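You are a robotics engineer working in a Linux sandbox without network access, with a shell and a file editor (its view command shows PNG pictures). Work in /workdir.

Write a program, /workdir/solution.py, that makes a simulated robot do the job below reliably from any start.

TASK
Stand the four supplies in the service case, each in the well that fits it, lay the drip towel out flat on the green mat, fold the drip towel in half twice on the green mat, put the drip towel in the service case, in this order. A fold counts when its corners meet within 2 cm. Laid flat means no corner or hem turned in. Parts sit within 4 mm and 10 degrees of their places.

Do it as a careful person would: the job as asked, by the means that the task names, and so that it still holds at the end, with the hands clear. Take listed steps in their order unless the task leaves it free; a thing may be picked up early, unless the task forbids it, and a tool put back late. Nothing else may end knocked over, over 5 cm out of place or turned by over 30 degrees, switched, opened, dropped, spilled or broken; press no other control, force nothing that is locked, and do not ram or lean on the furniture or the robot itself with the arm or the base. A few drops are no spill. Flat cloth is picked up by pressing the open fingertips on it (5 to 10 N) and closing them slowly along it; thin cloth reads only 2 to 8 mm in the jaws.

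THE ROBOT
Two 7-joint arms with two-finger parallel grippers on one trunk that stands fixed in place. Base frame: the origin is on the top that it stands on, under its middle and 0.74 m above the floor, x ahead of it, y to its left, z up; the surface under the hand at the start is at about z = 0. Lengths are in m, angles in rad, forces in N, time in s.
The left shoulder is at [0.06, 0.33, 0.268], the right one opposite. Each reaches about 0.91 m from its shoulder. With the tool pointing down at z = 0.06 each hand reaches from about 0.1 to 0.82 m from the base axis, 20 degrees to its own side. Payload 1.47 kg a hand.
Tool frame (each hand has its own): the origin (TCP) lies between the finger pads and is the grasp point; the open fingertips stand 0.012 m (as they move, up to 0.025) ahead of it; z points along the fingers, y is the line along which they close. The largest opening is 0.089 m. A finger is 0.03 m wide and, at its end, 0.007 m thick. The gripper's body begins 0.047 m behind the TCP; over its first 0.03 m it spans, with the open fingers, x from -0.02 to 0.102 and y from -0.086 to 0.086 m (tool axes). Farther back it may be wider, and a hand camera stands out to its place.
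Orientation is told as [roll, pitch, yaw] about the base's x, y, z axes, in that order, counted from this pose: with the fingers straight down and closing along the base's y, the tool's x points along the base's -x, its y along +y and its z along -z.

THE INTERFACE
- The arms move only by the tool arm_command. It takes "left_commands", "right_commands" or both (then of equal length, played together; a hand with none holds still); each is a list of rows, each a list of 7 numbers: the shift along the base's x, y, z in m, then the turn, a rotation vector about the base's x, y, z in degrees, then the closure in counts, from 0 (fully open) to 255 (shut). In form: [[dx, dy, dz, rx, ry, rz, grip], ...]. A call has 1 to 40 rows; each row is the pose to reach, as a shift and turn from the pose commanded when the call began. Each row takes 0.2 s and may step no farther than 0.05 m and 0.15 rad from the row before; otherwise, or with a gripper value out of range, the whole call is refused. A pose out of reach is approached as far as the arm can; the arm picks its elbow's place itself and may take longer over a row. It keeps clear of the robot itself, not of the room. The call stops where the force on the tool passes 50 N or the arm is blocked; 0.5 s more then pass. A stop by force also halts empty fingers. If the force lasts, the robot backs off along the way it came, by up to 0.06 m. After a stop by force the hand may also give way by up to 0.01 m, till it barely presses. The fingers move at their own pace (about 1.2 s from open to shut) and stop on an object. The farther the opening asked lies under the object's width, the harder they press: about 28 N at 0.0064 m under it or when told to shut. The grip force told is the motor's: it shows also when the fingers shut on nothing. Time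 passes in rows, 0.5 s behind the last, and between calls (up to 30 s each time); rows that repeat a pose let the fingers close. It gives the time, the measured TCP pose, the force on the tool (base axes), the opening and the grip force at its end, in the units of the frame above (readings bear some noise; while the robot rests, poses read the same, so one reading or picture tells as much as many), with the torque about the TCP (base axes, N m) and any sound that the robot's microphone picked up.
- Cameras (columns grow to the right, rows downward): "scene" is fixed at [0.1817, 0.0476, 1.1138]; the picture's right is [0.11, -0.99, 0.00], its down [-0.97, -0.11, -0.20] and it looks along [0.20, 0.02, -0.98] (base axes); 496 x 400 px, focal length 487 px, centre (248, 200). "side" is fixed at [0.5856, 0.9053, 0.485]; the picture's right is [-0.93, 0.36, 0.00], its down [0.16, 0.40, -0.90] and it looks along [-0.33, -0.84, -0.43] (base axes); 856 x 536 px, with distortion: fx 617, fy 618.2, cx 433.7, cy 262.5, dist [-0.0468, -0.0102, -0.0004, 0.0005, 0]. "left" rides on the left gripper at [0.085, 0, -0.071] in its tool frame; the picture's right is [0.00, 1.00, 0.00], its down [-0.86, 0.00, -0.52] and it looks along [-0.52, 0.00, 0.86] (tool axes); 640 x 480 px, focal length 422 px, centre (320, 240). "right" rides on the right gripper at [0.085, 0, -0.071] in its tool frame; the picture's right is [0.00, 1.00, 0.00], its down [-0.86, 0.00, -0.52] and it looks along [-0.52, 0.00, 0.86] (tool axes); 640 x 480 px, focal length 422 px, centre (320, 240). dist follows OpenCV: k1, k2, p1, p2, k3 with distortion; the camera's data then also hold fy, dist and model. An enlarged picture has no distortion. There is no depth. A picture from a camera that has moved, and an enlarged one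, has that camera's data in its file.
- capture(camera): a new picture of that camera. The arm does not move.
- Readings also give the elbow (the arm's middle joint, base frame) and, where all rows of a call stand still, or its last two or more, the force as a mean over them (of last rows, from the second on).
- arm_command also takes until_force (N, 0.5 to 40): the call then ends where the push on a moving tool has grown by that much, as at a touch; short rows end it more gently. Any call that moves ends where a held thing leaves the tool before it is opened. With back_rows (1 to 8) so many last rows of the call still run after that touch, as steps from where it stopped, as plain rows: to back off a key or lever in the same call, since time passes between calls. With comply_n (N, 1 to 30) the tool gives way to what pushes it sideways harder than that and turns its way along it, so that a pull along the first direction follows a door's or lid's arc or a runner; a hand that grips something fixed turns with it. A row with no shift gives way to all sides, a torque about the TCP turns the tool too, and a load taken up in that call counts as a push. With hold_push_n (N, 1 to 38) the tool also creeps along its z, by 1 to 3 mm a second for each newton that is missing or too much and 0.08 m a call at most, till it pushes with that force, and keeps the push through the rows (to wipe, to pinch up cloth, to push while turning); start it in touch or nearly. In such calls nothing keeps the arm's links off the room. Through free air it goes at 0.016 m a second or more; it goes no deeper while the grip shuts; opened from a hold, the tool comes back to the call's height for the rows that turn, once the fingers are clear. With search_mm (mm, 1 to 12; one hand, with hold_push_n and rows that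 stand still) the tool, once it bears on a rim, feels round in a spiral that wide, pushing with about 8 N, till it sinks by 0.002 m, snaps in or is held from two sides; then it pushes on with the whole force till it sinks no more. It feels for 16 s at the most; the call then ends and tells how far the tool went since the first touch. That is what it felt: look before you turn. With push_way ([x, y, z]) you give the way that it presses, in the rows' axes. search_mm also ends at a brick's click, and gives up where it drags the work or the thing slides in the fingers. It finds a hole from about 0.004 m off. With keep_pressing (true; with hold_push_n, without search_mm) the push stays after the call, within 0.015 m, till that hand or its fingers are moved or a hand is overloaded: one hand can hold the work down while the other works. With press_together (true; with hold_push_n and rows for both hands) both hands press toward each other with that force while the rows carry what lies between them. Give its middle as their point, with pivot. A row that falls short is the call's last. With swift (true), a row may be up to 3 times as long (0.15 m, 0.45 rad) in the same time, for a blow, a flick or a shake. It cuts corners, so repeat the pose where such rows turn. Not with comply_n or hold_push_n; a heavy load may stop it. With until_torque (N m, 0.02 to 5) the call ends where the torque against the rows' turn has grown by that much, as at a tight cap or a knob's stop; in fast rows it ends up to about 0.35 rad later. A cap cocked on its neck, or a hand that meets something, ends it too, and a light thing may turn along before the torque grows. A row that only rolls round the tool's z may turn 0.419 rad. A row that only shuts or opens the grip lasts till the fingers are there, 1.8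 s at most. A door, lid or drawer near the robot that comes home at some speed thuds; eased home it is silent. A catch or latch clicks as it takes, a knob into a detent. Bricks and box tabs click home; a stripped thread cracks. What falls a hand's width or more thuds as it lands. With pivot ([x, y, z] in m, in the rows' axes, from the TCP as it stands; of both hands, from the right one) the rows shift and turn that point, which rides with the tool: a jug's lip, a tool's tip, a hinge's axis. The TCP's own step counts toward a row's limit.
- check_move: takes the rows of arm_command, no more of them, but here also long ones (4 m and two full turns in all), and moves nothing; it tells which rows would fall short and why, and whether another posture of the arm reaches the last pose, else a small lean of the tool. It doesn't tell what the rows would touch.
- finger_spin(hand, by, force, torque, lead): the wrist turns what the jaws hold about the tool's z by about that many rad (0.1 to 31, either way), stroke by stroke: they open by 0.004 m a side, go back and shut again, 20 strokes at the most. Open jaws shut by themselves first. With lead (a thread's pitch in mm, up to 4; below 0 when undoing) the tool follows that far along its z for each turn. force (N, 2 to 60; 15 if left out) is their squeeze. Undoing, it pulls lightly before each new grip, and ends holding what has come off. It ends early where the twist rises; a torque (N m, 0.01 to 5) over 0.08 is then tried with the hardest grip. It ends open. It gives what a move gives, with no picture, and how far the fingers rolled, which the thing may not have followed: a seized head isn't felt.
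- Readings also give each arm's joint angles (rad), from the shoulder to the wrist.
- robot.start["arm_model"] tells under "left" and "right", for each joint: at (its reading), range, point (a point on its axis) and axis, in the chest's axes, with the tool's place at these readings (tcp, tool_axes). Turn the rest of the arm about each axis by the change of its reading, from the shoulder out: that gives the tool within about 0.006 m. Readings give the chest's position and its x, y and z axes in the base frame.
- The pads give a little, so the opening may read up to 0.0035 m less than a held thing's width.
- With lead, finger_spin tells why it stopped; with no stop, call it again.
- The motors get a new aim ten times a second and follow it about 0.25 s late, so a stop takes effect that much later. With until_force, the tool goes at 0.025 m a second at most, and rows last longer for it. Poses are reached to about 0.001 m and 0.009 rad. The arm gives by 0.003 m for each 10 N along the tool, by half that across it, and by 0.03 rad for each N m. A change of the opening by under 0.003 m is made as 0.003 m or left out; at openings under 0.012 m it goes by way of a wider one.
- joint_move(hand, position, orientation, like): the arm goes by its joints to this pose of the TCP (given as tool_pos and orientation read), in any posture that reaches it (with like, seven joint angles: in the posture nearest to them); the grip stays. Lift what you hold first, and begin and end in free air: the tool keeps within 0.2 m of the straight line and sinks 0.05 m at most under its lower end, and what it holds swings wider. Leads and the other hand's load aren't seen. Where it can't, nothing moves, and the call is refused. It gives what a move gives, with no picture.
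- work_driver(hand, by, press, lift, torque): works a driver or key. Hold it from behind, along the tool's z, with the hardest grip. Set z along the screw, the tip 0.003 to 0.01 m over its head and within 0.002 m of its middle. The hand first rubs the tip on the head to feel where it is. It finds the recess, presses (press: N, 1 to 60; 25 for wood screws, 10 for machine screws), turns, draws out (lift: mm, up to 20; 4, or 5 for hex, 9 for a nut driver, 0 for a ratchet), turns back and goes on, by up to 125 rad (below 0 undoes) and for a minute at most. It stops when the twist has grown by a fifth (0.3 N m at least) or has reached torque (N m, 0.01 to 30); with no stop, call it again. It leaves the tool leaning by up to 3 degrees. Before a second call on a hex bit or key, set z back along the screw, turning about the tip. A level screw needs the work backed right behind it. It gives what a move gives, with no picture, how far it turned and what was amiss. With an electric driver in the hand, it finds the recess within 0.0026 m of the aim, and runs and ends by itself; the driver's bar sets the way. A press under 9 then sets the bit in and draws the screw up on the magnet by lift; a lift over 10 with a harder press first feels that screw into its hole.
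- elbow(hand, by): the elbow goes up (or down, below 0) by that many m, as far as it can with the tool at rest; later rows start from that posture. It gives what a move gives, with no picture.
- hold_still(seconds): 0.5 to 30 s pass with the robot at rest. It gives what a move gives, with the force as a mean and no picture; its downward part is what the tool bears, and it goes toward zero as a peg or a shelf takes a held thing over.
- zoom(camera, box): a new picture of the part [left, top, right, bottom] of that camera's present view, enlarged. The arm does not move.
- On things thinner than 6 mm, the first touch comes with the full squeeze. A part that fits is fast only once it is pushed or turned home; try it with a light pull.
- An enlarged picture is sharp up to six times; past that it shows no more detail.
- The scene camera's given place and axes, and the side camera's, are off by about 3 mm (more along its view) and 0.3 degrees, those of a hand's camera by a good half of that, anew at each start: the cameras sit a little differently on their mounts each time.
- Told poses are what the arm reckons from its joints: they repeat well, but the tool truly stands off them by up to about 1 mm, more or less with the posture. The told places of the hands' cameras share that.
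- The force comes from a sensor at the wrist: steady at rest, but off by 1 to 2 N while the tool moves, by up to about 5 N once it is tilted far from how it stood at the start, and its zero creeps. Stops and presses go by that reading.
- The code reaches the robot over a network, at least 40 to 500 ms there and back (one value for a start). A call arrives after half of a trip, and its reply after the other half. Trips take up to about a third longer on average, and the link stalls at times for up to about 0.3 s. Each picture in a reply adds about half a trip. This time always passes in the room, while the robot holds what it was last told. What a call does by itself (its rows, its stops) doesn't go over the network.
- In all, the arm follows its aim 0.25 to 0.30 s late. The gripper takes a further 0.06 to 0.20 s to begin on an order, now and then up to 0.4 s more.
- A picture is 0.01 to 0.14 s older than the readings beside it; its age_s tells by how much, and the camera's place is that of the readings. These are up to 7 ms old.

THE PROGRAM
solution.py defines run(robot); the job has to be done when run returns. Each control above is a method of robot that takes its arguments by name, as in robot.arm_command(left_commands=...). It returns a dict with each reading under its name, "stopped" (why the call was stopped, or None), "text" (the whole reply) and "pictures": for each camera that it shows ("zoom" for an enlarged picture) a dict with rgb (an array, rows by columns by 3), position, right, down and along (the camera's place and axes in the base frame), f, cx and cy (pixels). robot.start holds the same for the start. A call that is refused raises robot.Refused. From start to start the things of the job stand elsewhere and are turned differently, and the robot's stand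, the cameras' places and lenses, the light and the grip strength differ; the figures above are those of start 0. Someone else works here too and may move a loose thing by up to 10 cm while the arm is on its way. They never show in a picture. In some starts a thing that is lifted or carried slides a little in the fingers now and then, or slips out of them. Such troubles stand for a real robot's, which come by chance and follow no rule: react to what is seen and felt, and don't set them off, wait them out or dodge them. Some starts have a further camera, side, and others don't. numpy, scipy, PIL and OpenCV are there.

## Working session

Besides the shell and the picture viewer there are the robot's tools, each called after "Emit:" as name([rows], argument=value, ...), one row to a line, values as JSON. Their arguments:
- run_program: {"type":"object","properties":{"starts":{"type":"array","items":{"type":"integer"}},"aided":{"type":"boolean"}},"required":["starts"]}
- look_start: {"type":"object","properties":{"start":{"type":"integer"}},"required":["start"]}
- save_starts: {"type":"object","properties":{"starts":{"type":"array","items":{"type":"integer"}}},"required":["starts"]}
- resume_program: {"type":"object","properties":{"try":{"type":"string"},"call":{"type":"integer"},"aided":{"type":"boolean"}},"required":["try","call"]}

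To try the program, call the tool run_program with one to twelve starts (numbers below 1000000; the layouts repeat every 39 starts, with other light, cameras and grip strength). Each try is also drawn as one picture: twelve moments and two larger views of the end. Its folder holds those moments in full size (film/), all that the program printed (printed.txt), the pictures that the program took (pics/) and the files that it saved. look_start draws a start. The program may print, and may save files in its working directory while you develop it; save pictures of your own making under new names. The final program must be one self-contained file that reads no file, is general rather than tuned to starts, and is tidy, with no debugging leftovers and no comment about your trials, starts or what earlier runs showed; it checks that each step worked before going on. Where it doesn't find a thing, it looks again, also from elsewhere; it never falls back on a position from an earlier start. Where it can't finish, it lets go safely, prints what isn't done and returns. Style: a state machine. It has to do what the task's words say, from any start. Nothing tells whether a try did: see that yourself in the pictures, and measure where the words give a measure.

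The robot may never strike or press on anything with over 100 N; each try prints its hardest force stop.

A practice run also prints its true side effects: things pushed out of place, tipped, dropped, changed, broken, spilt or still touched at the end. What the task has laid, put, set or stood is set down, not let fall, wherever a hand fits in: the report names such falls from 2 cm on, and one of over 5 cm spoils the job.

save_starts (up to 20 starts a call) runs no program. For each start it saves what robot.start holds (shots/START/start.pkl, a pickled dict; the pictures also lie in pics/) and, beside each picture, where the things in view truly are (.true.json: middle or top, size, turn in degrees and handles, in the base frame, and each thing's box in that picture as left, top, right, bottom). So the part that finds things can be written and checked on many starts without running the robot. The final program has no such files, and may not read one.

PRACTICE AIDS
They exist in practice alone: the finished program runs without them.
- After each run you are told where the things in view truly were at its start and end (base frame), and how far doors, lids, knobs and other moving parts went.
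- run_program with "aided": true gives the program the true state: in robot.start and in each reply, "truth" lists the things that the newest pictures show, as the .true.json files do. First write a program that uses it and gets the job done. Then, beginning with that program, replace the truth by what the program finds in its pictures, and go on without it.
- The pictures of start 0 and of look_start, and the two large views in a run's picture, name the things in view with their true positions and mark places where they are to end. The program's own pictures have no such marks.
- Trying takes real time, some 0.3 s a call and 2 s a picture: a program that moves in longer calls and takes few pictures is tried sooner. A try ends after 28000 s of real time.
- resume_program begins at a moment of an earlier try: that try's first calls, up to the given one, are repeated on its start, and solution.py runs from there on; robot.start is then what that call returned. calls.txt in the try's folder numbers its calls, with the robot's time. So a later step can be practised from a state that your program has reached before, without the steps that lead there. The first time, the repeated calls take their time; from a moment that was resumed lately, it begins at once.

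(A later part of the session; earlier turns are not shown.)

```bash
cd /workdir; cat src/g_towel.py
```

```text
# ---------------------------------------------------------------- the towel's shape

TOWEL = 0.313                     # side of the towel
STRIP_SIZE = vec(0.159, 0.316)    # the towel folded once, and twice
FOLDED_SIZE = vec(0.16, 0.16)
SCRAP_TRAY = vec(0.095, 0.103)    # a tray of the towel's colour
CORNER_BERTH = 0.058              # pinches keep this far from the corners, which would stay creased
NARROWEST_HOLD = 0.112            # least distance between the two hands
WIDEST_HOLD = 0.215
WIDEST_SWING = np.radians(125)    # turned farther, the arms would cross
FLIP_COST = 0.15
HEM_INSET = 0.013
HEM_OPENING = 0.044


class Pinch(NamedTuple):
    """Where to take the cloth, the line along which the fingers close, and their opening."""
    point: np.ndarray
    way: np.ndarray
    opening: float
    splay: float = 0.0            # extra lean of the wrist away from the other hand
    rake: float = 0.0             # more of that, only while the cloth is taken
    slack: float = 0.003          # the hand then comes this much nearer, as taut cloth pulls out of the grip

    def yaws(self):
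        return [heading(self.way) + sense * np.pi / 2 for sense in (1, -1)]


class Hold(NamedTuple):
    """Pinches for both hands, and how they swing round to lay the towel, perhaps on its other face."""
    cost: float
    pinches: tuple
    swing: float
    flips: bool
    one_hem: bool


class Shape:
    """The towel as it lies, with places along its rim and how unlike a bare hem each is."""
    STRIDE = 4

    def __init__(self, outline, relief):
        self.outline, self.relief = outline, relief
        points, stride = outline.points, self.STRIDE
        self.points = ndimage.uniform_filter1d(points, 4 * stride + 1, axis=0, mode="wrap")[::stride]
        chords = np.roll(points, -2 * stride, 0) - np.roll(points, 2 * stride, 0)
        self.inward = np.array([perp(unit(chord)) for chord in chords[::stride]])
        heights = relief(self.points[:, None] + vec(0.008, 0.015, 0.025, 0.035, 0.045)[:, None] * self.inward[:, None])
        excess = np.clip(heights - 0.0032, 0, 0.012) / 0.004
        self.thickness = ndimage.uniform_filter1d(excess @ vec(0.3, 0.3, 0.2, 0.15, 0.05), 3, mode="wrap")
        tips = np.array([corner.point for corner in outline.corners if corner.angle < 2.0] + [vec(9, 9)])
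        berth = np.linalg.norm(self.points[:, None] - tips, axis=2).min(1)
        bend = np.abs(outline.bends(0.016))[::stride]
        self.costs = (self.thickness + np.clip((CORNER_BERTH - berth) / 0.012, 0, None) ** 2
                      + 4 * np.clip(bend - 0.2, 0, None) ** 2)

    def pinch(self, index):
        return Pinch(self.points[index] + HEM_INSET * self.inward[index], self.inward[index], HEM_OPENING)

    def single_pinches(self):
        """Pinches on the rim that lie apart, the best first."""
        chosen = []
        for index in np.argsort(self.costs):
            if all(norm(self.points[index] - self.points[other]) > 0.04 for other in chosen):
                chosen.append(index)
                yield self.pinch(index)

    def holds(self, facing):
        """Unlike pairs of pinches by which to hang the towel and lay it toward `facing`, the best first."""
        count, found, chosen = len(self.points), [], []
        sites = np.flatnonzero(self.costs < 2.5)
        for i, j in itertools.permutations(sites, 2):
            span, steps = norm(self.points[j] - self.points[i]), (j - i) % count
            if not (NARROWEST_HOLD < span < WIDEST_HOLD and steps < count / 2):
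                continue
            between = np.arange(i, i + steps) % count
            inward = perp(unit(self.points[j] - self.points[i]))
            bow = np.abs((self.points[between] - self.points[i]) @ inward).max()
            cost = self.costs[i] + self.costs[j] + self.thickness[between].mean() + 10 * max(0, 0.195 - span)
            cost += np.clip((bow - 0.012) / 0.015, 0, 1.5)
            for flips in (False, True):
                swing = wrap(facing - heading(inward) + flips * np.pi)
                if abs(swing) < WIDEST_SWING:
                    found.append((cost + 0.15 * swing ** 2 + FLIP_COST * flips, i, j, swing, flips, bow < 0.02))
        for cost, i, j, swing, flips, one_hem in sorted(found):
            key = np.r_[self.points[i], self.points[j], flips]
            if all(np.abs(key - other).max() > 0.028 for other in chosen):
                chosen.append(key)
                yield Hold(cost, (self.pinch(i), self.pinch(j)), swing, flips, one_hem)

    def middle_pinch(self, across, sense, inset, opening):
        """A pinch midway along one of the two sides that run along `across`.

        What the side lacks of the towel's length is taken to lie in its bumps.
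        """
        centre, outward = self.outline.box.centre, sense * perp(across)
        a, b = ((self.outline.points - centre) @ np.array([across, outward]).T).T
        side = np.median(b[(b > 0) & (np.abs(a) < 0.025)])
        band = np.abs(b - side + 0.028) < 0.014
        low, high = np.median(a[band & (a < 0)]), np.median(a[band & (a > 0)])
        line = centre + np.linspace(low + 0.008, high - 0.008, 60)[:, None] * across + (side - 0.028) * outward
        heights = self.relief(line)
        bumps = np.clip(heights - np.median(heights) - 0.001, 0, 0.012).reshape(2, -1) ** 2
        share = (bumps[1].sum() - bumps[0].sum()) / (bumps.sum() + 2e-5)
        lack = TOWEL - (high - low)
        middle = (low + high) / 2 + (share * lack / 2 if 0 < lack < 0.04 else 0.0)
        dbg('middle', round(high - low, 4), round(share, 2))
        return Pinch(centre + middle * across + (side - inset) * outward, across, opening)


# ---------------------------------------------------------------- handling the towel

PINCH_FORCE = 7.0
HOVER = 0.13
TOUCH = 0.031                     # tool height at which half-open fingertips are just off the table
TWO_LAYERS = 0.0032                # a loop of doubled cloth reads more than this in the jaws
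LIFTED = 0.075
LAID = 0.046                      # tool height at which held cloth is let go
NEAREST_LAY = 0.24                # least x at which the hands lay cloth down
PAST_EDGE = 0.27                  # this far ahead of the mat's middle, cloth hangs clear of the table


class Stage(NamedTuple):
    """A waypoint of held cloth: the hold's middle, the share of its swing done, the wrists' lean."""
    middle: np.ndarray
    height: float
    share: float = 1.0
    lean: np.ndarray = vec(0, 0)


def tips(point, height, yaw, lean):
    """The tool pose whose fingertips are over the point."""
    return tool(at(point + 0.02 * lean, height), yaw, lean)


def hoist(middle, target, top, lean=vec(0, 0)):
    """Stages that lift the cloth and swing it round on the way to hang over `target`."""
    return [Stage(middle, 0.19, 0.0)] + [
        Stage(middle + share * (target - middle), min(top, 0.19 + 0.45 * share), share, share * lean)
        for share in np.linspace(0.2, 1, 5)]


def draw_down(start, end, depth, height, lead=0.0):
    """Stages that draw cloth hanging `depth` deep from over `start` down to `end`; the wrists lead by an angle."""
    way = unit(end - start)
    return [Stage(start + 0.65 * (end - start), height + 0.2 * depth, 1, min(max(lead, 0), 0.6) * way),
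            Stage(start + 0.93 * (end - start), height + 0.01, 1, lead * way), Stage(end, height, 1, lead * way)]


def tow(start, outward, tray, way):
    """Stages that tow cloth round a bend and over a wall into the tray; each share is the cloth's turn in rad."""
    gate, end = tray.centre - 0.16 * way, tray.centre + 0.06 * way
    pull = 0.45 * norm(gate - start)
    bend = BPoly(np.array([start, start + pull * outward, gate - pull * way, gate])[:, None], (0, 1))
    points = np.vstack([bend(np.linspace(0, 1, 25)[1:]), np.linspace(gate, end, 16)[1:]])
    stages, tail = [], start - TRAIL * outward
    for point in points:
        tail = point - TRAIL * unit(point - tail)
        height = np.interp(norm(point - end), (0, 0.04, 0.13, 0.22, 0.3), (0.04, 0.05, ST['h'], ST['h'], 0.065))
        stages.append(Stage(point, height, wrap(heading(point - tail) - heading(outward))))
    return stages[2::3]


TRAIL = 0.07
ST = dict(h=0.088, inset=0.032, gap=0.014, lean=0.0, force=7.0, steps=7)
F2 = dict(ni=0.012, no=0.034, fi=0.028, fo=0.05, lead=0.7, slack=-0.002, rake=0.17, h=0.04, end=0.01)


class TowelWork:
    """Looks at the towel and handles it."""

    def __init__(self, body):
        self.body = body
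        self.mat = None
        self.scrap_tray = None

    def watch(self, centre):
        """The hands step aside and look at the table round `centre`."""
        body = self.body
        for hand in sorted(HANDS, key=lambda h: -SIDE[h] * (body.pose(h).p[1] - centre[1])):
            side = SIDE[hand]
            eyes = [vec(0.4, centre[1] + side * out, 0.5) for out in (0.18, 0.28, 0.38, 0.48, 0.1)]
            body.go_to(hand, [camera_pose(eye, at(centre, 0) + vec(0, side * 0.03, 0), vec(0, -side))
                              for eye in eyes])
        if min(body.opening(hand) for hand in HANDS) < 0.085:
            body.grip(HANDS, 0)
        return body.pictures(HANDS)

    def step_aside(self, hand):
        side, place = SIDE[hand], vec(0.42, SIDE[hand] * 0.52, 0.36)
        if norm(self.body.pose(hand).p - place) > 0.01:
            self.body.go_to(hand, [tool(place, side * yaw, vec(-0.3, side * 0.3)) for yaw in (1.6, 2.4)])

    def align_cameras(self, overview):
        """Looks at the mat from several sides with each hand, to learn just how the cameras sit."""
        body = self.body
        centre = find_mat([overview]).centre
        body.keep_near(centre)
        looks = {hand: [view] for hand, view in zip(HANDS, self.watch(centre))}
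        for hand, side in SIDE.items():
            self.step_aside(OTHER[hand])
            for eye, aim, tops in (((0.06, 0.03, 0.44), (0.0, -0.03), ((0, 1), (0.5, 1), (1, 0.5))),
                                   ((0.07, 0.0, 0.31), (0.07, 0.0), ((1, 0), (1, 0.4), (-1, 0)))):
                mirror = vec(1, side, 1)
                body.go_to(hand, [camera_pose(at(centre, 0) + mirror * eye, at(centre + mirror[:2] * aim, 0),
                                              mirror[:2] * top) for top in tops])
                looks[hand].append(body.picture(hand))
        body.mounts, self.mat = calibrate(looks, find_mat([looks[hand][0] for hand in HANDS]))

    def outline(self, views):
        patch, seen = colour_map(views, yellow, 0.003)
        cells = map_points(0)[..., :2]
        patch &= self.mat.local(cells)[..., 0] < self.mat.size[0] / 2 + 0.035
        patch = ndimage.binary_fill_holes(patch)
        score, tray = find_box(patch, SCRAP_TRAY)
        if score > 0.68 and self.mat.beyond(tray.centre) > 0.03:
            self.scrap_tray = tray
            self.body.obstacles["scrap tray"] = tray.wall_balls(0.025)
        if self.scrap_tray:
            patch &= self.scrap_tray.beyond(cells) > 0.01
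        patch = patch.astype(np.uint8)
        core = largest_blob(cv2.morphologyEx(patch, cv2.MORPH_OPEN, disc(0.01)))
        if core.sum() * MAP_CELL ** 2 < 0.012:
            raise Setback("the towel is not in view")
        blob = largest_blob(patch & cv2.dilate(core, disc(0.022)))
        dbg('survey', views)
        return Outline(blob), seen[cv2.dilate(blob, disc(0.005)) > 0].all()

    def find_towel(self, centre):
        for _ in range(3):
            views = self.watch(centre)
            outline, whole = self.outline(views)
            if whole:
                break
            centre = outline.centre
        return Shape(outline, Relief(views, self.mat, outline.points))

    def carry_paths(self, pinches, stages, swing, eases=(0.5, 1.0)):
        """For each hand, the ways to come down on its pinch, carry it through the stages, and leave."""
        middle = np.mean([pinch.point for pinch in pinches.values()], axis=0)
        choices = {hand: [] for hand in pinches}
        for hand, pinch in pinches.items():
            span, elbow_room = norm(pinch.point - middle), self.body.arms[hand].elbow_room
            splay = pinch.splay + (np.clip(6 * (0.1 - span), 0, 0.26) if span else 0.0)
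            narrow = splay > 0.1
            for ease, yaw in itertools.product(eases, pinch.yaws()):
                lean = (splay + pinch.rake) * unit(pinch.point - middle) + (not narrow) * ease * elbow_room(pinch.point)
                most = 0.28 + pinch.splay + pinch.rake
                lean = np.clip(lean @ perp(pinch.way), -most, most) * perp(pinch.way)
                path = [tips(pinch.point, z, yaw, lean) for z in (HOVER, TOUCH + 0.015 * norm(lean), LIFTED)]
                for stage in stages:
                    out = along(heading(pinch.point - middle) + stage.share * swing)
                    point = stage.middle + max(span - pinch.slack, 0) * out
                    room = ease * elbow_room(point)
                    room = 2 * (room @ perp(out)) * perp(out) if narrow else room
                    lean = stage.lean + (splay + (1 - stage.share) * pinch.rake) * out + room
                    path.append(tips(point, stage.height, yaw + stage.share * swing, lean))
                back = path[-1].shifted(-0.035 * path[-1].R[:, 2])
                choices[hand].append(path + [back, back.at_height(HOVER)])
        return choices

    def lay_stages(self, middle, depth, end, slant=0.0, lean=0.59, height=LAID, lead=0.0):
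        """Stages that hang the towel past the table's edge and draw it in, till the hold is at `end`.

        Its hem thus slides up over the edge, and no corner lands on its tip and tucks under.
        """
        end = max(end[0], NEAREST_LAY - self.mat.centre[0]), end[1]
        far = self.mat.place(PAST_EDGE, end[1] + np.tan(slant) * (PAST_EDGE - end[0]))
        top, lean = depth + 0.045, -lean * along(self.mat.angle)
        return (hoist(middle, far, top, lean) + [Stage(far, top - 0.075, 1, lean)]
                + draw_down(far, self.mat.place(*end), depth, height, lead))

    def plan_lay(self, pinches, swing, depth, end, slant=0.0, **landing):
        stages = self.lay_stages((pinches[0].point + pinches[1].point) / 2, depth, end, slant, **landing)
        leftward = perp(along(self.mat.angle - swing))
        pinches = dict(zip(HANDS, sorted(pinches, key=lambda pinch: -pinch.point @ leftward)))
        return self.body.plan(self.carry_paths(pinches, stages, wrap(swing + slant))), pinches

    def pinch_up(self, plan, pinches):
        """Presses the fingertips on the cloth, closes them, and lifts it a little."""
        body, grip = self.body, closure(max(pinch.opening for pinch in pinches.values()))
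        body.grips.update(dict.fromkeys(pinches, grip))
        body.move(plan.leg(1, 2, pinches), 0.025)
        body.grip(pinches, *[grip] * 4, SHUT, SHUT, hold_push_n=PINCH_FORCE)
        body.haul(plan.leg(2, 3, pinches), 0.025)
        dbg('pinched', list(pinches))
        self.check_hold(pinches)

    def check_hold(self, hands):
        if min(self.body.opening(hand) for hand in hands) < 0.0007:
            raise Setback("the towel is not in the fingers")

    def bring(self, plan):
        """Takes the pinched cloth through the air and draws it down."""
        self.body.haul(plan.leg(2, -6))
        dbg('hung', list(plan.paths))
        self.body.haul(plan.leg(-6, -2), 0.03)

    def let_go(self, plan):
        dbg('letgo', list(plan.paths))
        self.body.grip(plan.paths, closure(0.03))
        self.body.run(plan.leg(-2, None), 0.025)

    def comb(self):
        """Lets go of a hem that has landed turned in, and strokes it out with the open fingers."""
        body, back = self.body, at(-along(self.mat.angle), 0)
        body.grip(HANDS, closure(0.034))
        low = {hand: body.pose(hand).at_height(0.035) for hand in HANDS}
        body.move({hand: [pose, pose.shifted(0.055 * back), pose.shifted(0.03 * back).at_height(HOVER)]
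                   for hand, pose in low.items()}, 0.015)

    def carry(self, plan, pinches, flips=False):
        self.body.enter(plan)
        self.pinch_up(plan, pinches)
        self.bring(plan)
        if flips:
            self.comb()
        else:
            self.let_go(plan)

    def draw_out(self, shape):
        """Hangs the towel from one hand and draws it onto the mat, so that a corner trails behind."""
        for pinch, hand in itertools.product(itertools.islice(shape.single_pinches(), 5), HANDS[::-1]):
            if SIDE[hand] * pinch.point[1] < -0.2:
                continue
            self.step_aside(OTHER[hand])
            paths = []
            for slant, left in ((0.42, -0.1), (0.2, -0.04), (-0.42, 0.03), (0.2, -0.12)):
                stages = self.lay_stages(pinch.point, 0.35, (-0.13, left), slant, 0.75)
                swing = wrap(self.mat.angle + slant - heading(pinch.way))
                paths += self.carry_paths({hand: pinch}, stages, swing)[hand]
            plan = self.body.plan({hand: paths}, bias=0.25)
            if plan is not NO_PLAN:
                dbg('act draw', [pinch])
                return self.carry(plan, {hand: pinch})
        raise Setback("neither hand reaches the towel")

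    def spread(self, shape, worst):
        """Hangs the towel from both hands and lays it on the mat; returns the hold, if one is good enough."""
        for hold in itertools.islice(shape.holds(self.mat.angle), 10):
            if hold.cost > worst:
                break
            middle = (hold.pinches[0].point + hold.pinches[1].point) / 2
            left = -0.02 + 0.6 * (middle - shape.outline.centre) @ perp(along(self.mat.angle - hold.swing))
            ends = [((-0.115, np.clip(left, -0.06, 0.02)), 0.0)] if hold.one_hem else [((-0.11, -0.08), 0.35), ((-0.1, -0.01), 0.0)]
            splays = (0.0, 0.2) if norm(middle - hold.pinches[0].point) > 0.075 else (0.0,)
            plan, pinches = handiest(
                self.plan_lay([pinch._replace(splay=splay) for pinch in hold.pinches], hold.swing, TOWEL, *end,
                              lead=-0.45 * hold.flips) for splay in splays for end in ends)
            dbg('spread plan', round(hold.cost, 2), 'FT'[int(hold.one_hem)] + 'nf'[hold.flips], round(np.degrees(hold.swing)), round(plan.cost, 1))
            if plan is not NO_PLAN:
                dbg('act spread', pinches.values())
                self.carry(plan, pinches, hold.flips)
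                return hold
        return None

    def fold_once(self, shape):
        """Lifts the flat towel by its middle line and lays it doubled, the fold toward the robot."""
        angle = shape.outline.box.angle
        pinches = [shape.middle_pinch(along(angle), sense, 0.022, 0.034) for sense in (1, -1)]
        plan, pinches = handiest(self.plan_lay(pinches, self.mat.angle - angle, TOWEL / 2, (-0.06, left), height=0.035)
                                 for left in (-0.02, 0.01, -0.045))
        dbg('act fold', pinches.values())
        self.carry(plan, pinches)

    def fold_again(self, shape):
        """Lifts the doubled towel by its middle line and lays it down in four layers.

        The hand on the first fold raises a ridge in both layers; the other hand closes on that ridge.
        The wrists lead as it is laid, since a sharp bend at the fingers would shift the layers.
        """
        body, angle = self.body, shape.outline.box.angle
        near = shape.middle_pinch(perp(along(angle)), 1, F2['ni'], F2['no'])._replace(slack=F2['slack'])
        far = shape.middle_pinch(perp(along(angle)), -1, F2['fi'], F2['fo'])._replace(slack=F2['slack'])
        plan, pinches = handiest(
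            self.plan_lay([near, far._replace(rake=rake)], self.mat.angle - angle + sense * np.pi / 2, TOWEL / 2,
                          (F2['end'], left), height=F2['h'], lead=lead)
            for lead in (F2['lead'], 0.45) for left in (0.0, 0.06, -0.06) for rake in (F2['rake'], 0.0) for sense in (1, -1))
        dbg('act fold2', pinches.values())
        first, second = sorted(HANDS, key=lambda hand: pinches[hand].point[0])
        body.enter(plan)
        self.pinch_up(plan, {first: pinches[first]})
        if body.opening(first) < TWO_LAYERS:
            body.run(plan.leg(1, 2, [first]), 0.025)
            self.pinch_up(plan, {first: pinches[first]})
        for lift, opening, press in ((0.0, far.opening, {}), (0.025, 0.05, {}), (0.0, 0.044, {"hold_push_n": 4.0})):
            if lift:
                body.haul({first: [body.pose(first).raised(lift)]}, 0.025)
            body.grip([second], closure(opening))
            body.run(plan.leg(1, 2, [second]), 0.025)
            dbg('ridge', [second])
            body.grip([second], *[closure(opening)] * 3 * len(press), SHUT, **press)
            dbg('pinched', [second])
            if body.opening(second) > TWO_LAYERS:
                break
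        else:
            raise Setback("the fingers did not catch both layers")
        self.check_hold(HANDS)
        self.bring(plan)
        self.let_go(plan)

    def stow(self, shape, tray):
        """Takes the folded towel by its last fold and tows it in over a wall of the compartment."""
        body, inward = self.body, along(shape.outline.box.angle)
        pinch = Pinch(shape.middle_pinch(perp(inward), 1, ST['inset'], 0.0).point, inward, ST['inset'] + ST['gap'])
        ways = sorted((along(tray.angle + quarter * np.pi / 2) for quarter in (0, 2, -1)),
                      key=lambda way: -way @ along(self.mat.angle + 1.8))
        self.step_aside("right")
        body.obstacles.pop("case", None)
        aside, tilt = at(-inward * pinch.opening / 2, 0), turn(-ST['lean'] * at(perp(inward), 0))
        paths = [[Pose(pose.p + aside, tilt @ pose.R) for pose in path[:2]] + path[2:] for way in ways[:2] for path in
                 self.carry_paths({"left": pinch}, tow(pinch.point, -inward, tray, way), 1.0, (0, 0.5, 1))["left"]]
        plan = body.plan({"left": paths}, bias=0.3)
        dbg('act stow', [pinch])
        body.enter(plan)
        body.grips["left"] = closure(pinch.opening)
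        body.move(plan.leg(1, 2), 0.025)
        self.scoop(pinch)
        body.haul(plan.leg(2, 3), 0.025)
        dbg('pinched', ['left'])
        self.check_hold(["left"])
        self.bring(plan)
        self.let_go(plan)

    def scoop(self, pinch):
        """Closes the left hand on a folded edge; it follows its fingers, so the one on the cloth pins all layers."""
        body = self.body
        openings = [pinch.opening] * 4 + list(np.linspace(pinch.opening, 0.014, ST['steps'])) + [0.0] * 3
        rows = [body.pose("left").shifted(at(pinch.way * (pinch.opening - opening) / 2, 0)) for opening in openings]
        body.command({"left": rows[:1] + rows}, [closure(opening) for opening in openings], hold_push_n=ST['force'])
```

```bash
cd /workdir; cat src/h_job.py; cat dev/harness.py; cat dev/exp20.py
```

```text
# ---------------------------------------------------------------- the job

class State(enum.Enum):
    ORIENT = enum.auto()
    SURVEY = enum.auto()
    STAND = enum.auto()
    INSPECT = enum.auto()
    FLATTEN = enum.auto()
    FOLD_ONCE = enum.auto()
    FOLD_AGAIN = enum.auto()
    STOW = enum.auto()
    CONFIRM = enum.auto()
    DONE = enum.auto()


class Job:
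    """The state machine. Each state does one step, or checks the last one, and names the next state."""

    def __init__(self, robot):
        self.body = Body(robot)
        self.supplies = SupplyWork(self.body)
        self.towel = TowelWork(self.body)
        self.visits = collections.Counter()
        self.setbacks = 0
        self.towel_place = None
        self.shape = None
        self.folds = None         # how often the flat towel is known to be folded; None till it lies flat
        self.draws = 0            # one-handed draws since the towel was last spread with both hands
        self.stowed = False

    def states(self):
        """For each state: its step, where to go on after a setback, and how often it may be entered."""
        return {State.ORIENT: (self.orient, State.ORIENT, 3),
                State.SURVEY: (self.survey, State.SURVEY, 18),
                State.STAND: (self.stand, State.SURVEY, 14),
                State.INSPECT: (self.inspect, State.INSPECT, 70),
                State.FLATTEN: (self.flatten, State.INSPECT, 40),
                State.FOLD_ONCE: (self.fold_once, State.INSPECT, 9),
                State.FOLD_AGAIN: (self.fold_again, State.INSPECT, 7),
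                State.STOW: (self.stow, State.INSPECT, 6),
                State.CONFIRM: (self.confirm, State.CONFIRM, 8)}

    def run(self):
        state, reason = State.ORIENT, "no attempt was good enough"
        while state is not State.DONE:
            step, fallback, limit = self.states()[state]
            self.visits[state] += 1
            dbg('state', state.name, self)
            if self.visits[state] > limit:
                self.let_go()
                print(f"Not done: {'; '.join(self.left_to_do())}. Last setback: {reason}.")
                return
            try:
                state = step()
            except Setback as setback:
                dbg('SETBACK', setback)
                self.setbacks, state, reason = self.setbacks + 1, fallback, str(setback)
                self.let_go()
        print("Done: the supplies stand in their wells and the folded towel lies in the case.")

    def left_to_do(self):
        towel_steps = ["lay the towel flat", "fold it once", "fold it again", "put it in the case"]
        return ([f"stand the {supply.name} in its well" for supply in self.supplies.waiting()]
                + towel_steps[0 if self.folds is None else self.folds + 1:])

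    def let_go(self):
        """Sets down whatever cloth the hands hold, opens them and lifts them clear."""
        body = self.body
        holding = [hand for hand in HANDS if body.grips[hand] == SHUT and 0.0007 < body.opening(hand) < 0.008]
        with contextlib.suppress(Setback):
            if holding and min(body.pose(hand).p[2] for hand in holding) > LIFTED + 0.01:
                middle = np.mean([body.pose(hand).p for hand in holding], axis=0)
                shift = at(self.towel.mat.place(0.0, -0.03), middle[2]) - middle
                body.move({hand: [body.pose(hand).shifted(shift), body.pose(hand).shifted(shift).at_height(0.06)]
                           for hand in holding})
        for hand in HANDS:
            with contextlib.suppress(Setback):
                if body.pose(hand).p[2] < HOVER or body.grips[hand] == SHUT:
                    body.grip([hand], closure(max(body.opening(hand) + RELEASE_ROOM, 0.025)))
                    body.move({hand: [body.pose(hand).at_height(max(body.pose(hand).p[2], HOVER + 0.04))]}, 0.02)

    def orient(self):
        """Finds the mat and learns how the hand cameras sit."""
        if self.visits[State.ORIENT] > 1:
            for hand in HANDS:
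                self.towel.step_aside(hand)
        self.towel.align_cameras(View(self.body.robot.capture(camera="scene")["pictures"]["scene"]))
        self.towel_place = self.towel.mat.place(0.0, -0.25)
        return State.SURVEY

    def survey(self):
        """Finds the case and the supplies, and so checks the one that was last stood in its well."""
        self.towel.step_aside("right")
        self.supplies.survey(self.towel.mat, max(0, self.setbacks - 1))
        if self.supplies.waiting():
            return State.STAND
        self.body.obstacles.update(self.supplies.obstacles())
        return State.INSPECT

    def stand(self):
        seen = [supply for supply in self.supplies.waiting() if supply.name in self.supplies.things]
        if not seen:
            raise Setback("a supply is not in view")
        self.supplies.stand(seen[self.setbacks % len(seen)])
        return State.SURVEY

    def inspect(self):
        """Looks at the towel, and so checks the last thing done to it."""
        towel = self.towel
        place, self.towel_place = self.towel_place, towel.mat.place(0.0, 0.25 * (self.visits[State.INSPECT] % 3 - 1))
        self.shape = towel.find_towel(place)
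        self.towel_place, outline = towel.mat.place(0.0, -0.03), self.shape.outline
        dbg('inspected', self)
        leeway = 1 + 0.25 * max(0, self.visits[State.FOLD_ONCE] - 2)
        on_mat = towel.mat.beyond(outline.points).max() < 0.015
        if on_mat and outline.area > 0.967 * TOWEL ** 2 and outline.fills(vec(TOWEL, TOWEL), 0.006, 0.014, 0.018):
            self.folds = 0
        elif on_mat and self.folds in (0, 1) and outline.fills(STRIP_SIZE, 0.006, 0.008 * leeway, 0.0165 * leeway):
            self.folds = 1
        elif on_mat and self.folds in (1, 2) and outline.fills(FOLDED_SIZE, 0.008, 0.007 * leeway, 0.015 * leeway):
            self.folds = 2
        else:
            self.folds = None
        return {None: State.FLATTEN, 0: State.FOLD_ONCE, 1: State.FOLD_AGAIN, 2: State.STOW}[self.folds]

    def flatten(self):
        """Spreads the towel by a hem if one shows well enough; otherwise draws it out to bring one up."""
        worst = 3.4 + 0.9 * self.draws + 10 * max(0, self.shape.outline.area / TOWEL ** 2 - 0.6)
        if self.visits[State.FLATTEN] > 1 and self.towel.spread(self.shape, worst):
            self.draws = 0
        else:
            self.draws += 1
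            self.towel.draw_out(self.shape)
        return State.INSPECT

    def fold_once(self):
        self.towel.fold_once(self.shape)
        return State.INSPECT

    def fold_again(self):
        self.towel.fold_again(self.shape)
        return State.INSPECT

    def stow(self):
        self.supplies.survey(self.towel.mat, 0)
        self.body.obstacles.update(self.supplies.obstacles())
        self.towel.stow(self.shape, self.supplies.compartment())
        return State.CONFIRM

    def confirm(self):
        """Checks that the towel lies folded inside the case."""
        self.supplies.survey(self.towel.mat, 0)
        dbg('confirmed', self)
        return State.DONE


def run(robot):
    Job(robot).run()

# ================= dev harness
import re, os, json, time, traceback, pickle
np.set_printoptions(precision=3,suppress=True,linewidth=200)
def log(*a):
    with open('log.txt','a') as f: print(*a,file=f)
def jd(o): return o.tolist() if hasattr(o,'tolist') else str(o)
class Spy:
    def __init__(s,robot):
        s.r=robot; s.start=robot.start; s.Refused=robot.Refused; s.n=0; s.k=0; s.truth=robot.start.get('truth'); s.last=robot.start; s.tag='pic'; s.t0=time.time()
    def __getattr__(s,name):
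        f=getattr(s.r,name)
        def call(**kw):
            s.k+=1
            try: r=f(**kw)
            except s.Refused as e:
                log(f'  #{s.k} {name} REFUSED',str(e)[:300]); raise
            if r.get('truth') is not None and r.get('pictures'): s.truth=r['truth']
            if 'left_tool_pos' in r:
                s.last=r
                hs=[h for h in HANDS if h+'_commands' in kw or kw.get('hand')==h] or HANDS
                extra=[l[:160] for l in r['text'].split('\n') if l and not l.startswith(('left_','right_','chest','time','stopped','left joints','right joints'))]
                opt={k:v for k,v in kw.items() if k not in('left_commands','right_commands','hand','position','orientation','like')}
                nr=len(kw.get(hs[0]+'_commands',[]))
                dq=f" dq={np.abs(np.array(kw['like'])-r[hs[0]+'_joint angles']).max():.2f}" if 'like' in kw else ''
                log(f"  #{s.k} [{r['time_s']:.1f}/{time.time()-s.t0:.0f}] {name[:5]}{nr or ''} {opt or ''}{dq}",*[f"| {h[0]} {np.array(r[h+'_tool_pos'])} {np.round(r[h+'_orientation'],2)} F={np.round(r[h+'_wrist_force'],1)} w={r[h+'_width']} g={r[h+'_grip_force']} q={np.round(r[h+'_joint angles'],1)}" for h in hs],('STOP '+r['stopped'][:120]) if r['stopped'] else '',extra or '')
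            for c,pic in (r.get('pictures') or {}).items():
                s.n+=1; nm=f'x{s.n:03d}_{s.tag}_{kw.get("camera",c)[0]}'+('z' if c=='zoom' else '')
                cv2.imwrite(nm+'.png',pic['rgb'][...,::-1])
                json.dump({k:v for k,v in pic.items() if k!='rgb'}|{'truth':r.get('truth'),'read':{k:v for k,v in s.last.items() if k.startswith(('left_','right_','time'))}},open(nm+'.json','w'),default=jd)
                log(f'  #{s.k} {nm}')
            return r
        return call
    def T(s,name):
        c=[t for t in (s.truth or []) if t['name']==name]
        return c[0] if c else None
    def snap(s,tag,cam):
        old=s.tag; s.tag=tag
        try: s.capture(camera=cam)
        except Exception as e: pass
        s.tag=old
SPY=None; SNAPS={}
LAST={'n':0}; HOOKS={}
def dbg(tag,*a):
    if tag=='survey': LAST['survey']=a[0]; return
    if tag in HOOKS: return HOOKS[tag](*a)
    a=[(f"<{x.pose.p} y{heading(x.pose.R[:,0]):.2f} s{x.score:.2f}>" if x.pose else '<none>') if isinstance(x,Thing) else x for x in a]
    if tag.startswith('act'):
        LAST['n']+=1; log(tag,[np.round(p.point,3).tolist() for p in a[0]])
        try: draw_outline(LAST['survey'],LAST['w'].outline(LAST['survey'])[0],f"o{LAST['n']:02d}{tag[4:]}.png",a[0],LAST['w'].mat)
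        except Exception as e: log('draw failed',e)
        return
    if tag in('letgo','hung') : log(tag,[SPY.last[h+'_width'] for h in a[0]])
    else: log(tag,*a)
    for cam in SNAPS.get(tag,()):
        for c in (a[0] if cam=='hands' else [cam]): SPY.snap(tag.replace(' ',''),c)
def draw_outline(survey,o,name,pinches=(),mat=None):
    P=map_points(0.003); acc=np.zeros(MAP_SHAPE+(3,),np.float32); w=np.zeros(MAP_SHAPE,np.float32)
    for v in survey:
        k=v.sees(P); acc+=v.sample(v.rgb,P)*k[...,None]; w+=k
    im=np.ascontiguousarray((acc/np.maximum(w,1)[...,None]).astype(np.uint8)[...,::-1])
    px=lambda p:tuple(int(round(x)) for x in ((np.array(p)[:2]-MAP_CORNER)/MAP_CELL)[::-1])
    if o is not None:
        for p in o.points[::2]: cv2.circle(im,px(p),0,(0,0,0),1)
        for c in o.corners:
            for wy,l in zip(c.ways,c.lengths): cv2.line(im,px(c.point),px(c.point+wy*min(l,0.2)),(255,255,255) if abs(c.angle-np.pi/2)<0.4 else (255,0,255),1)
    for p in pinches or ():
        cv2.line(im,px(p.point-0.022*p.way),px(p.point+0.022*p.way),(0,0,255),3)
    t=SPY.T('drip towel') if SPY else None
    for c in (t or {}).get('own_corners',[]): cv2.circle(im,px(c),4,(255,0,0),2)
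    cy=px(vec(0,(mat.centre[1] if mat else 0)-0.1))[0]
    im=im[60:450,max(cy-270,0):cy+250][::-1,::-1].copy()
    if t: cv2.putText(im,f"{t.get('lies_open')}",(5,380),0,0.8,(0,0,255),2)
    cv2.imwrite(name,im)
def run(robot):
    global SPY
    SPY=Spy(robot); S=int(re.search(r'start(\d+)',os.getcwd()).group(1))
    if 'arm_model' not in SPY.start:
        st=robot.hold_still(seconds=0.5); st['arm_model']=pickle.load(open(f'/workdir/shots/{S}/start.pkl','rb'))['arm_model']; SPY.start=st
    try: experiment(SPY,S)
    except Exception: log(traceback.format_exc())
    log('END')

def corners(tag):
    t=SPY.T('drip towel')
    if not t: return log(tag,'none')
    C=np.array(t['own_corners']); log(tag,t['lies_open'],'top',t['top_z'],'z',[int(round(z*1000)) for z in C[:,2]],'d',[int(round(1000*norm((C[i]-C[j])[:2]))) for i,j in ((0,1),(1,2),(2,3),(3,0),(0,2),(1,3))],(C[:,:2]*1000).astype(int).tolist())
    return t
def true0(S,name):
    import glob
    return [t for f in sorted(glob.glob(f'/workdir/shots/{S%39}/pics/000_*.true.json'))[::-1] for t in json.load(open(f))['things'] if t['name']==name]
def true_case(S):
    t=[t for t in true0(S,'service case') if 'centre' in t][0]
    return Square(np.array(t['centre'][:2]),np.radians(t['yaw']),vec(.204,.256))
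def true_tray(S):
    c=true_case(S)
    return Square(c.place(0,0.024),c.angle,vec(.196,.199))

def next_variant(S):
    import fcntl
    with open('/workdir/dev/variants.json','r+') as f:
        fcntl.flock(f,fcntl.LOCK_EX); d=json.load(f); k=str(S) if str(S) in d else 'any'
        v=d[k].pop(0) if len(d[k])>1 else d[k][0]
        f.seek(0); f.truncate(); json.dump(d,f)
    return v
def side_zoom(tag,point,r=0.11):
    cams=pickle.load(open(f"/workdir/shots/{LAST['S']}/start.pkl",'rb'))['pictures']
    c='side' if 'side' in cams else 'scene'; v=View(cams[c]); u=v.project(point); k=v.focal*r/norm(point-v.eye); H,W=v.rgb.shape[:2]
    old=SPY.tag; SPY.tag=tag
    try: SPY.zoom(camera=c,box=[int(max(0,u[0]-k*1.3)),int(max(0,u[1]-k)),int(min(W,u[0]+k*1.3)),int(min(H,u[1]+k))])
    except Exception as e: log('zoom failed',e)
    SPY.tag=old
def restore(spy,S,run):
    """Body and TowelWork as they were in an earlier run."""
    b=Body(spy); w=TowelWork(b); LAST['w']=w; LAST['S']=S; b.obstacles['case']=true_case(S).wall_balls(0.03)
    txt=open(f'/workdir/runs/{run}_start{S}/log.txt').read()
    x=np.array([float(t) for t in re.search(r'calib \[([^\]]*)\]',txt).group(1).split()])
    b.mounts=dict(zip(HANDS,x[5:].reshape(2,6))); w.mat=Square(x[:2],x[2],x[3:5])
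    return b,w

def spread_of(t):
    C=np.array(t['own_corners'])[:,:2]; d=sorted(norm(C[i]-C[j]) for i in range(4) for j in range(i)); return d
def on_state(name,job):
    SPY.tag={'ORIENT':'cal','SURVEY':'survey','STAND':'stand','INSPECT':'watch' if job.folds is None else 'fold'}.get(name,name.lower().replace('_',''))
    LAST['w']=job.towel; LAST['job']=job; log('STATE',name)
def on_inspected(job):
    t=corners('towel'); o=job.shape.outline; log('area %.3f'%(o.area/TOWEL**2),o.box.size,'off %.3f'%job.towel.mat.beyond(o.points).max())
    if t and t['lies_open']<0.6:
        log('uv',(o.box.local(np.array(t['own_corners'])[:,:2])*1000).round().astype(int).tolist())
def sup_truth(job):
    c=SPY.T('service case')
    if not c or 'centre' not in c: return log('no case truth')
    sq=Square(np.array(c['centre'][:2]),np.radians(c['yaw']),CASE_SIZE); C=upright(at(sq.place(*-CASE_MIDDLE),0),sq.angle); out=[]
    for s in SUPPLIES:
        t=SPY.T(s.name)
        out.append(f"{s.name.split()[-1]} "+(f"{1000*norm(s.well(C).p[:2]-t['centre'][:2]):.1f}/{1000*t['foot_top_z'][0]:.0f}/{t['tilt']}" if t else '?'))
    log('SUPPLIES',*out,'case',c['centre'][:2],c['yaw'])
    return Square(sq.place(0,0.024),sq.angle,COMPARTMENT_SIZE)
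def on_confirmed(job):
    t=corners('stowed'); tray=sup_truth(job)
    if t and tray: log('in tray',(tray.local(np.array(t['own_corners'])[:,:2])*1000).round().astype(int).tolist(),(tray.local(np.array(t['corners'])[:,:2])*1000).round().astype(int).tolist())
HOOKS.update(state=on_state,inspected=on_inspected,confirmed=on_confirmed)
def experiment(spy,S):
    LAST['S']=S%39; V=next_variant(S); log('variant',V); F2.update(V.get('F2',{}))
    job=Job(spy); w=job.towel; old=w.bring
    def bring(plan):
        if SPY.tag not in('foldagain','stow'): return old(plan)
        b=job.body; mid=lambda:np.mean([b.pose(h).p for h in plan.paths],0)
        side_zoom('za',mid()-0.02*UP,0.1); corners('  st a')
        b.haul(plan.leg(2,-6)); dbg('hung',list(plan.paths)); side_zoom('zb',mid()-0.09*UP,0.13); corners('  st b')
        b.haul(plan.leg(-6,-2),0.03); side_zoom('zc',at(mid(),0.02)+vec(0.04,0,0),0.11); corners('  st c')
    w.bring=bring
    oldsurvey=job.supplies.survey
    def survey(*a): oldsurvey(*a); sup_truth(job)
    job.supplies.survey=survey
    oldstates=job.states
    def states():
        d=oldstates()
        if job.visits[State.FOLD_AGAIN]>=1 and job.folds is None or job.visits[State.FLATTEN]>7: d[State.FLATTEN]=(None,None,0)
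        return d
    job.states=states
    job.run()
```

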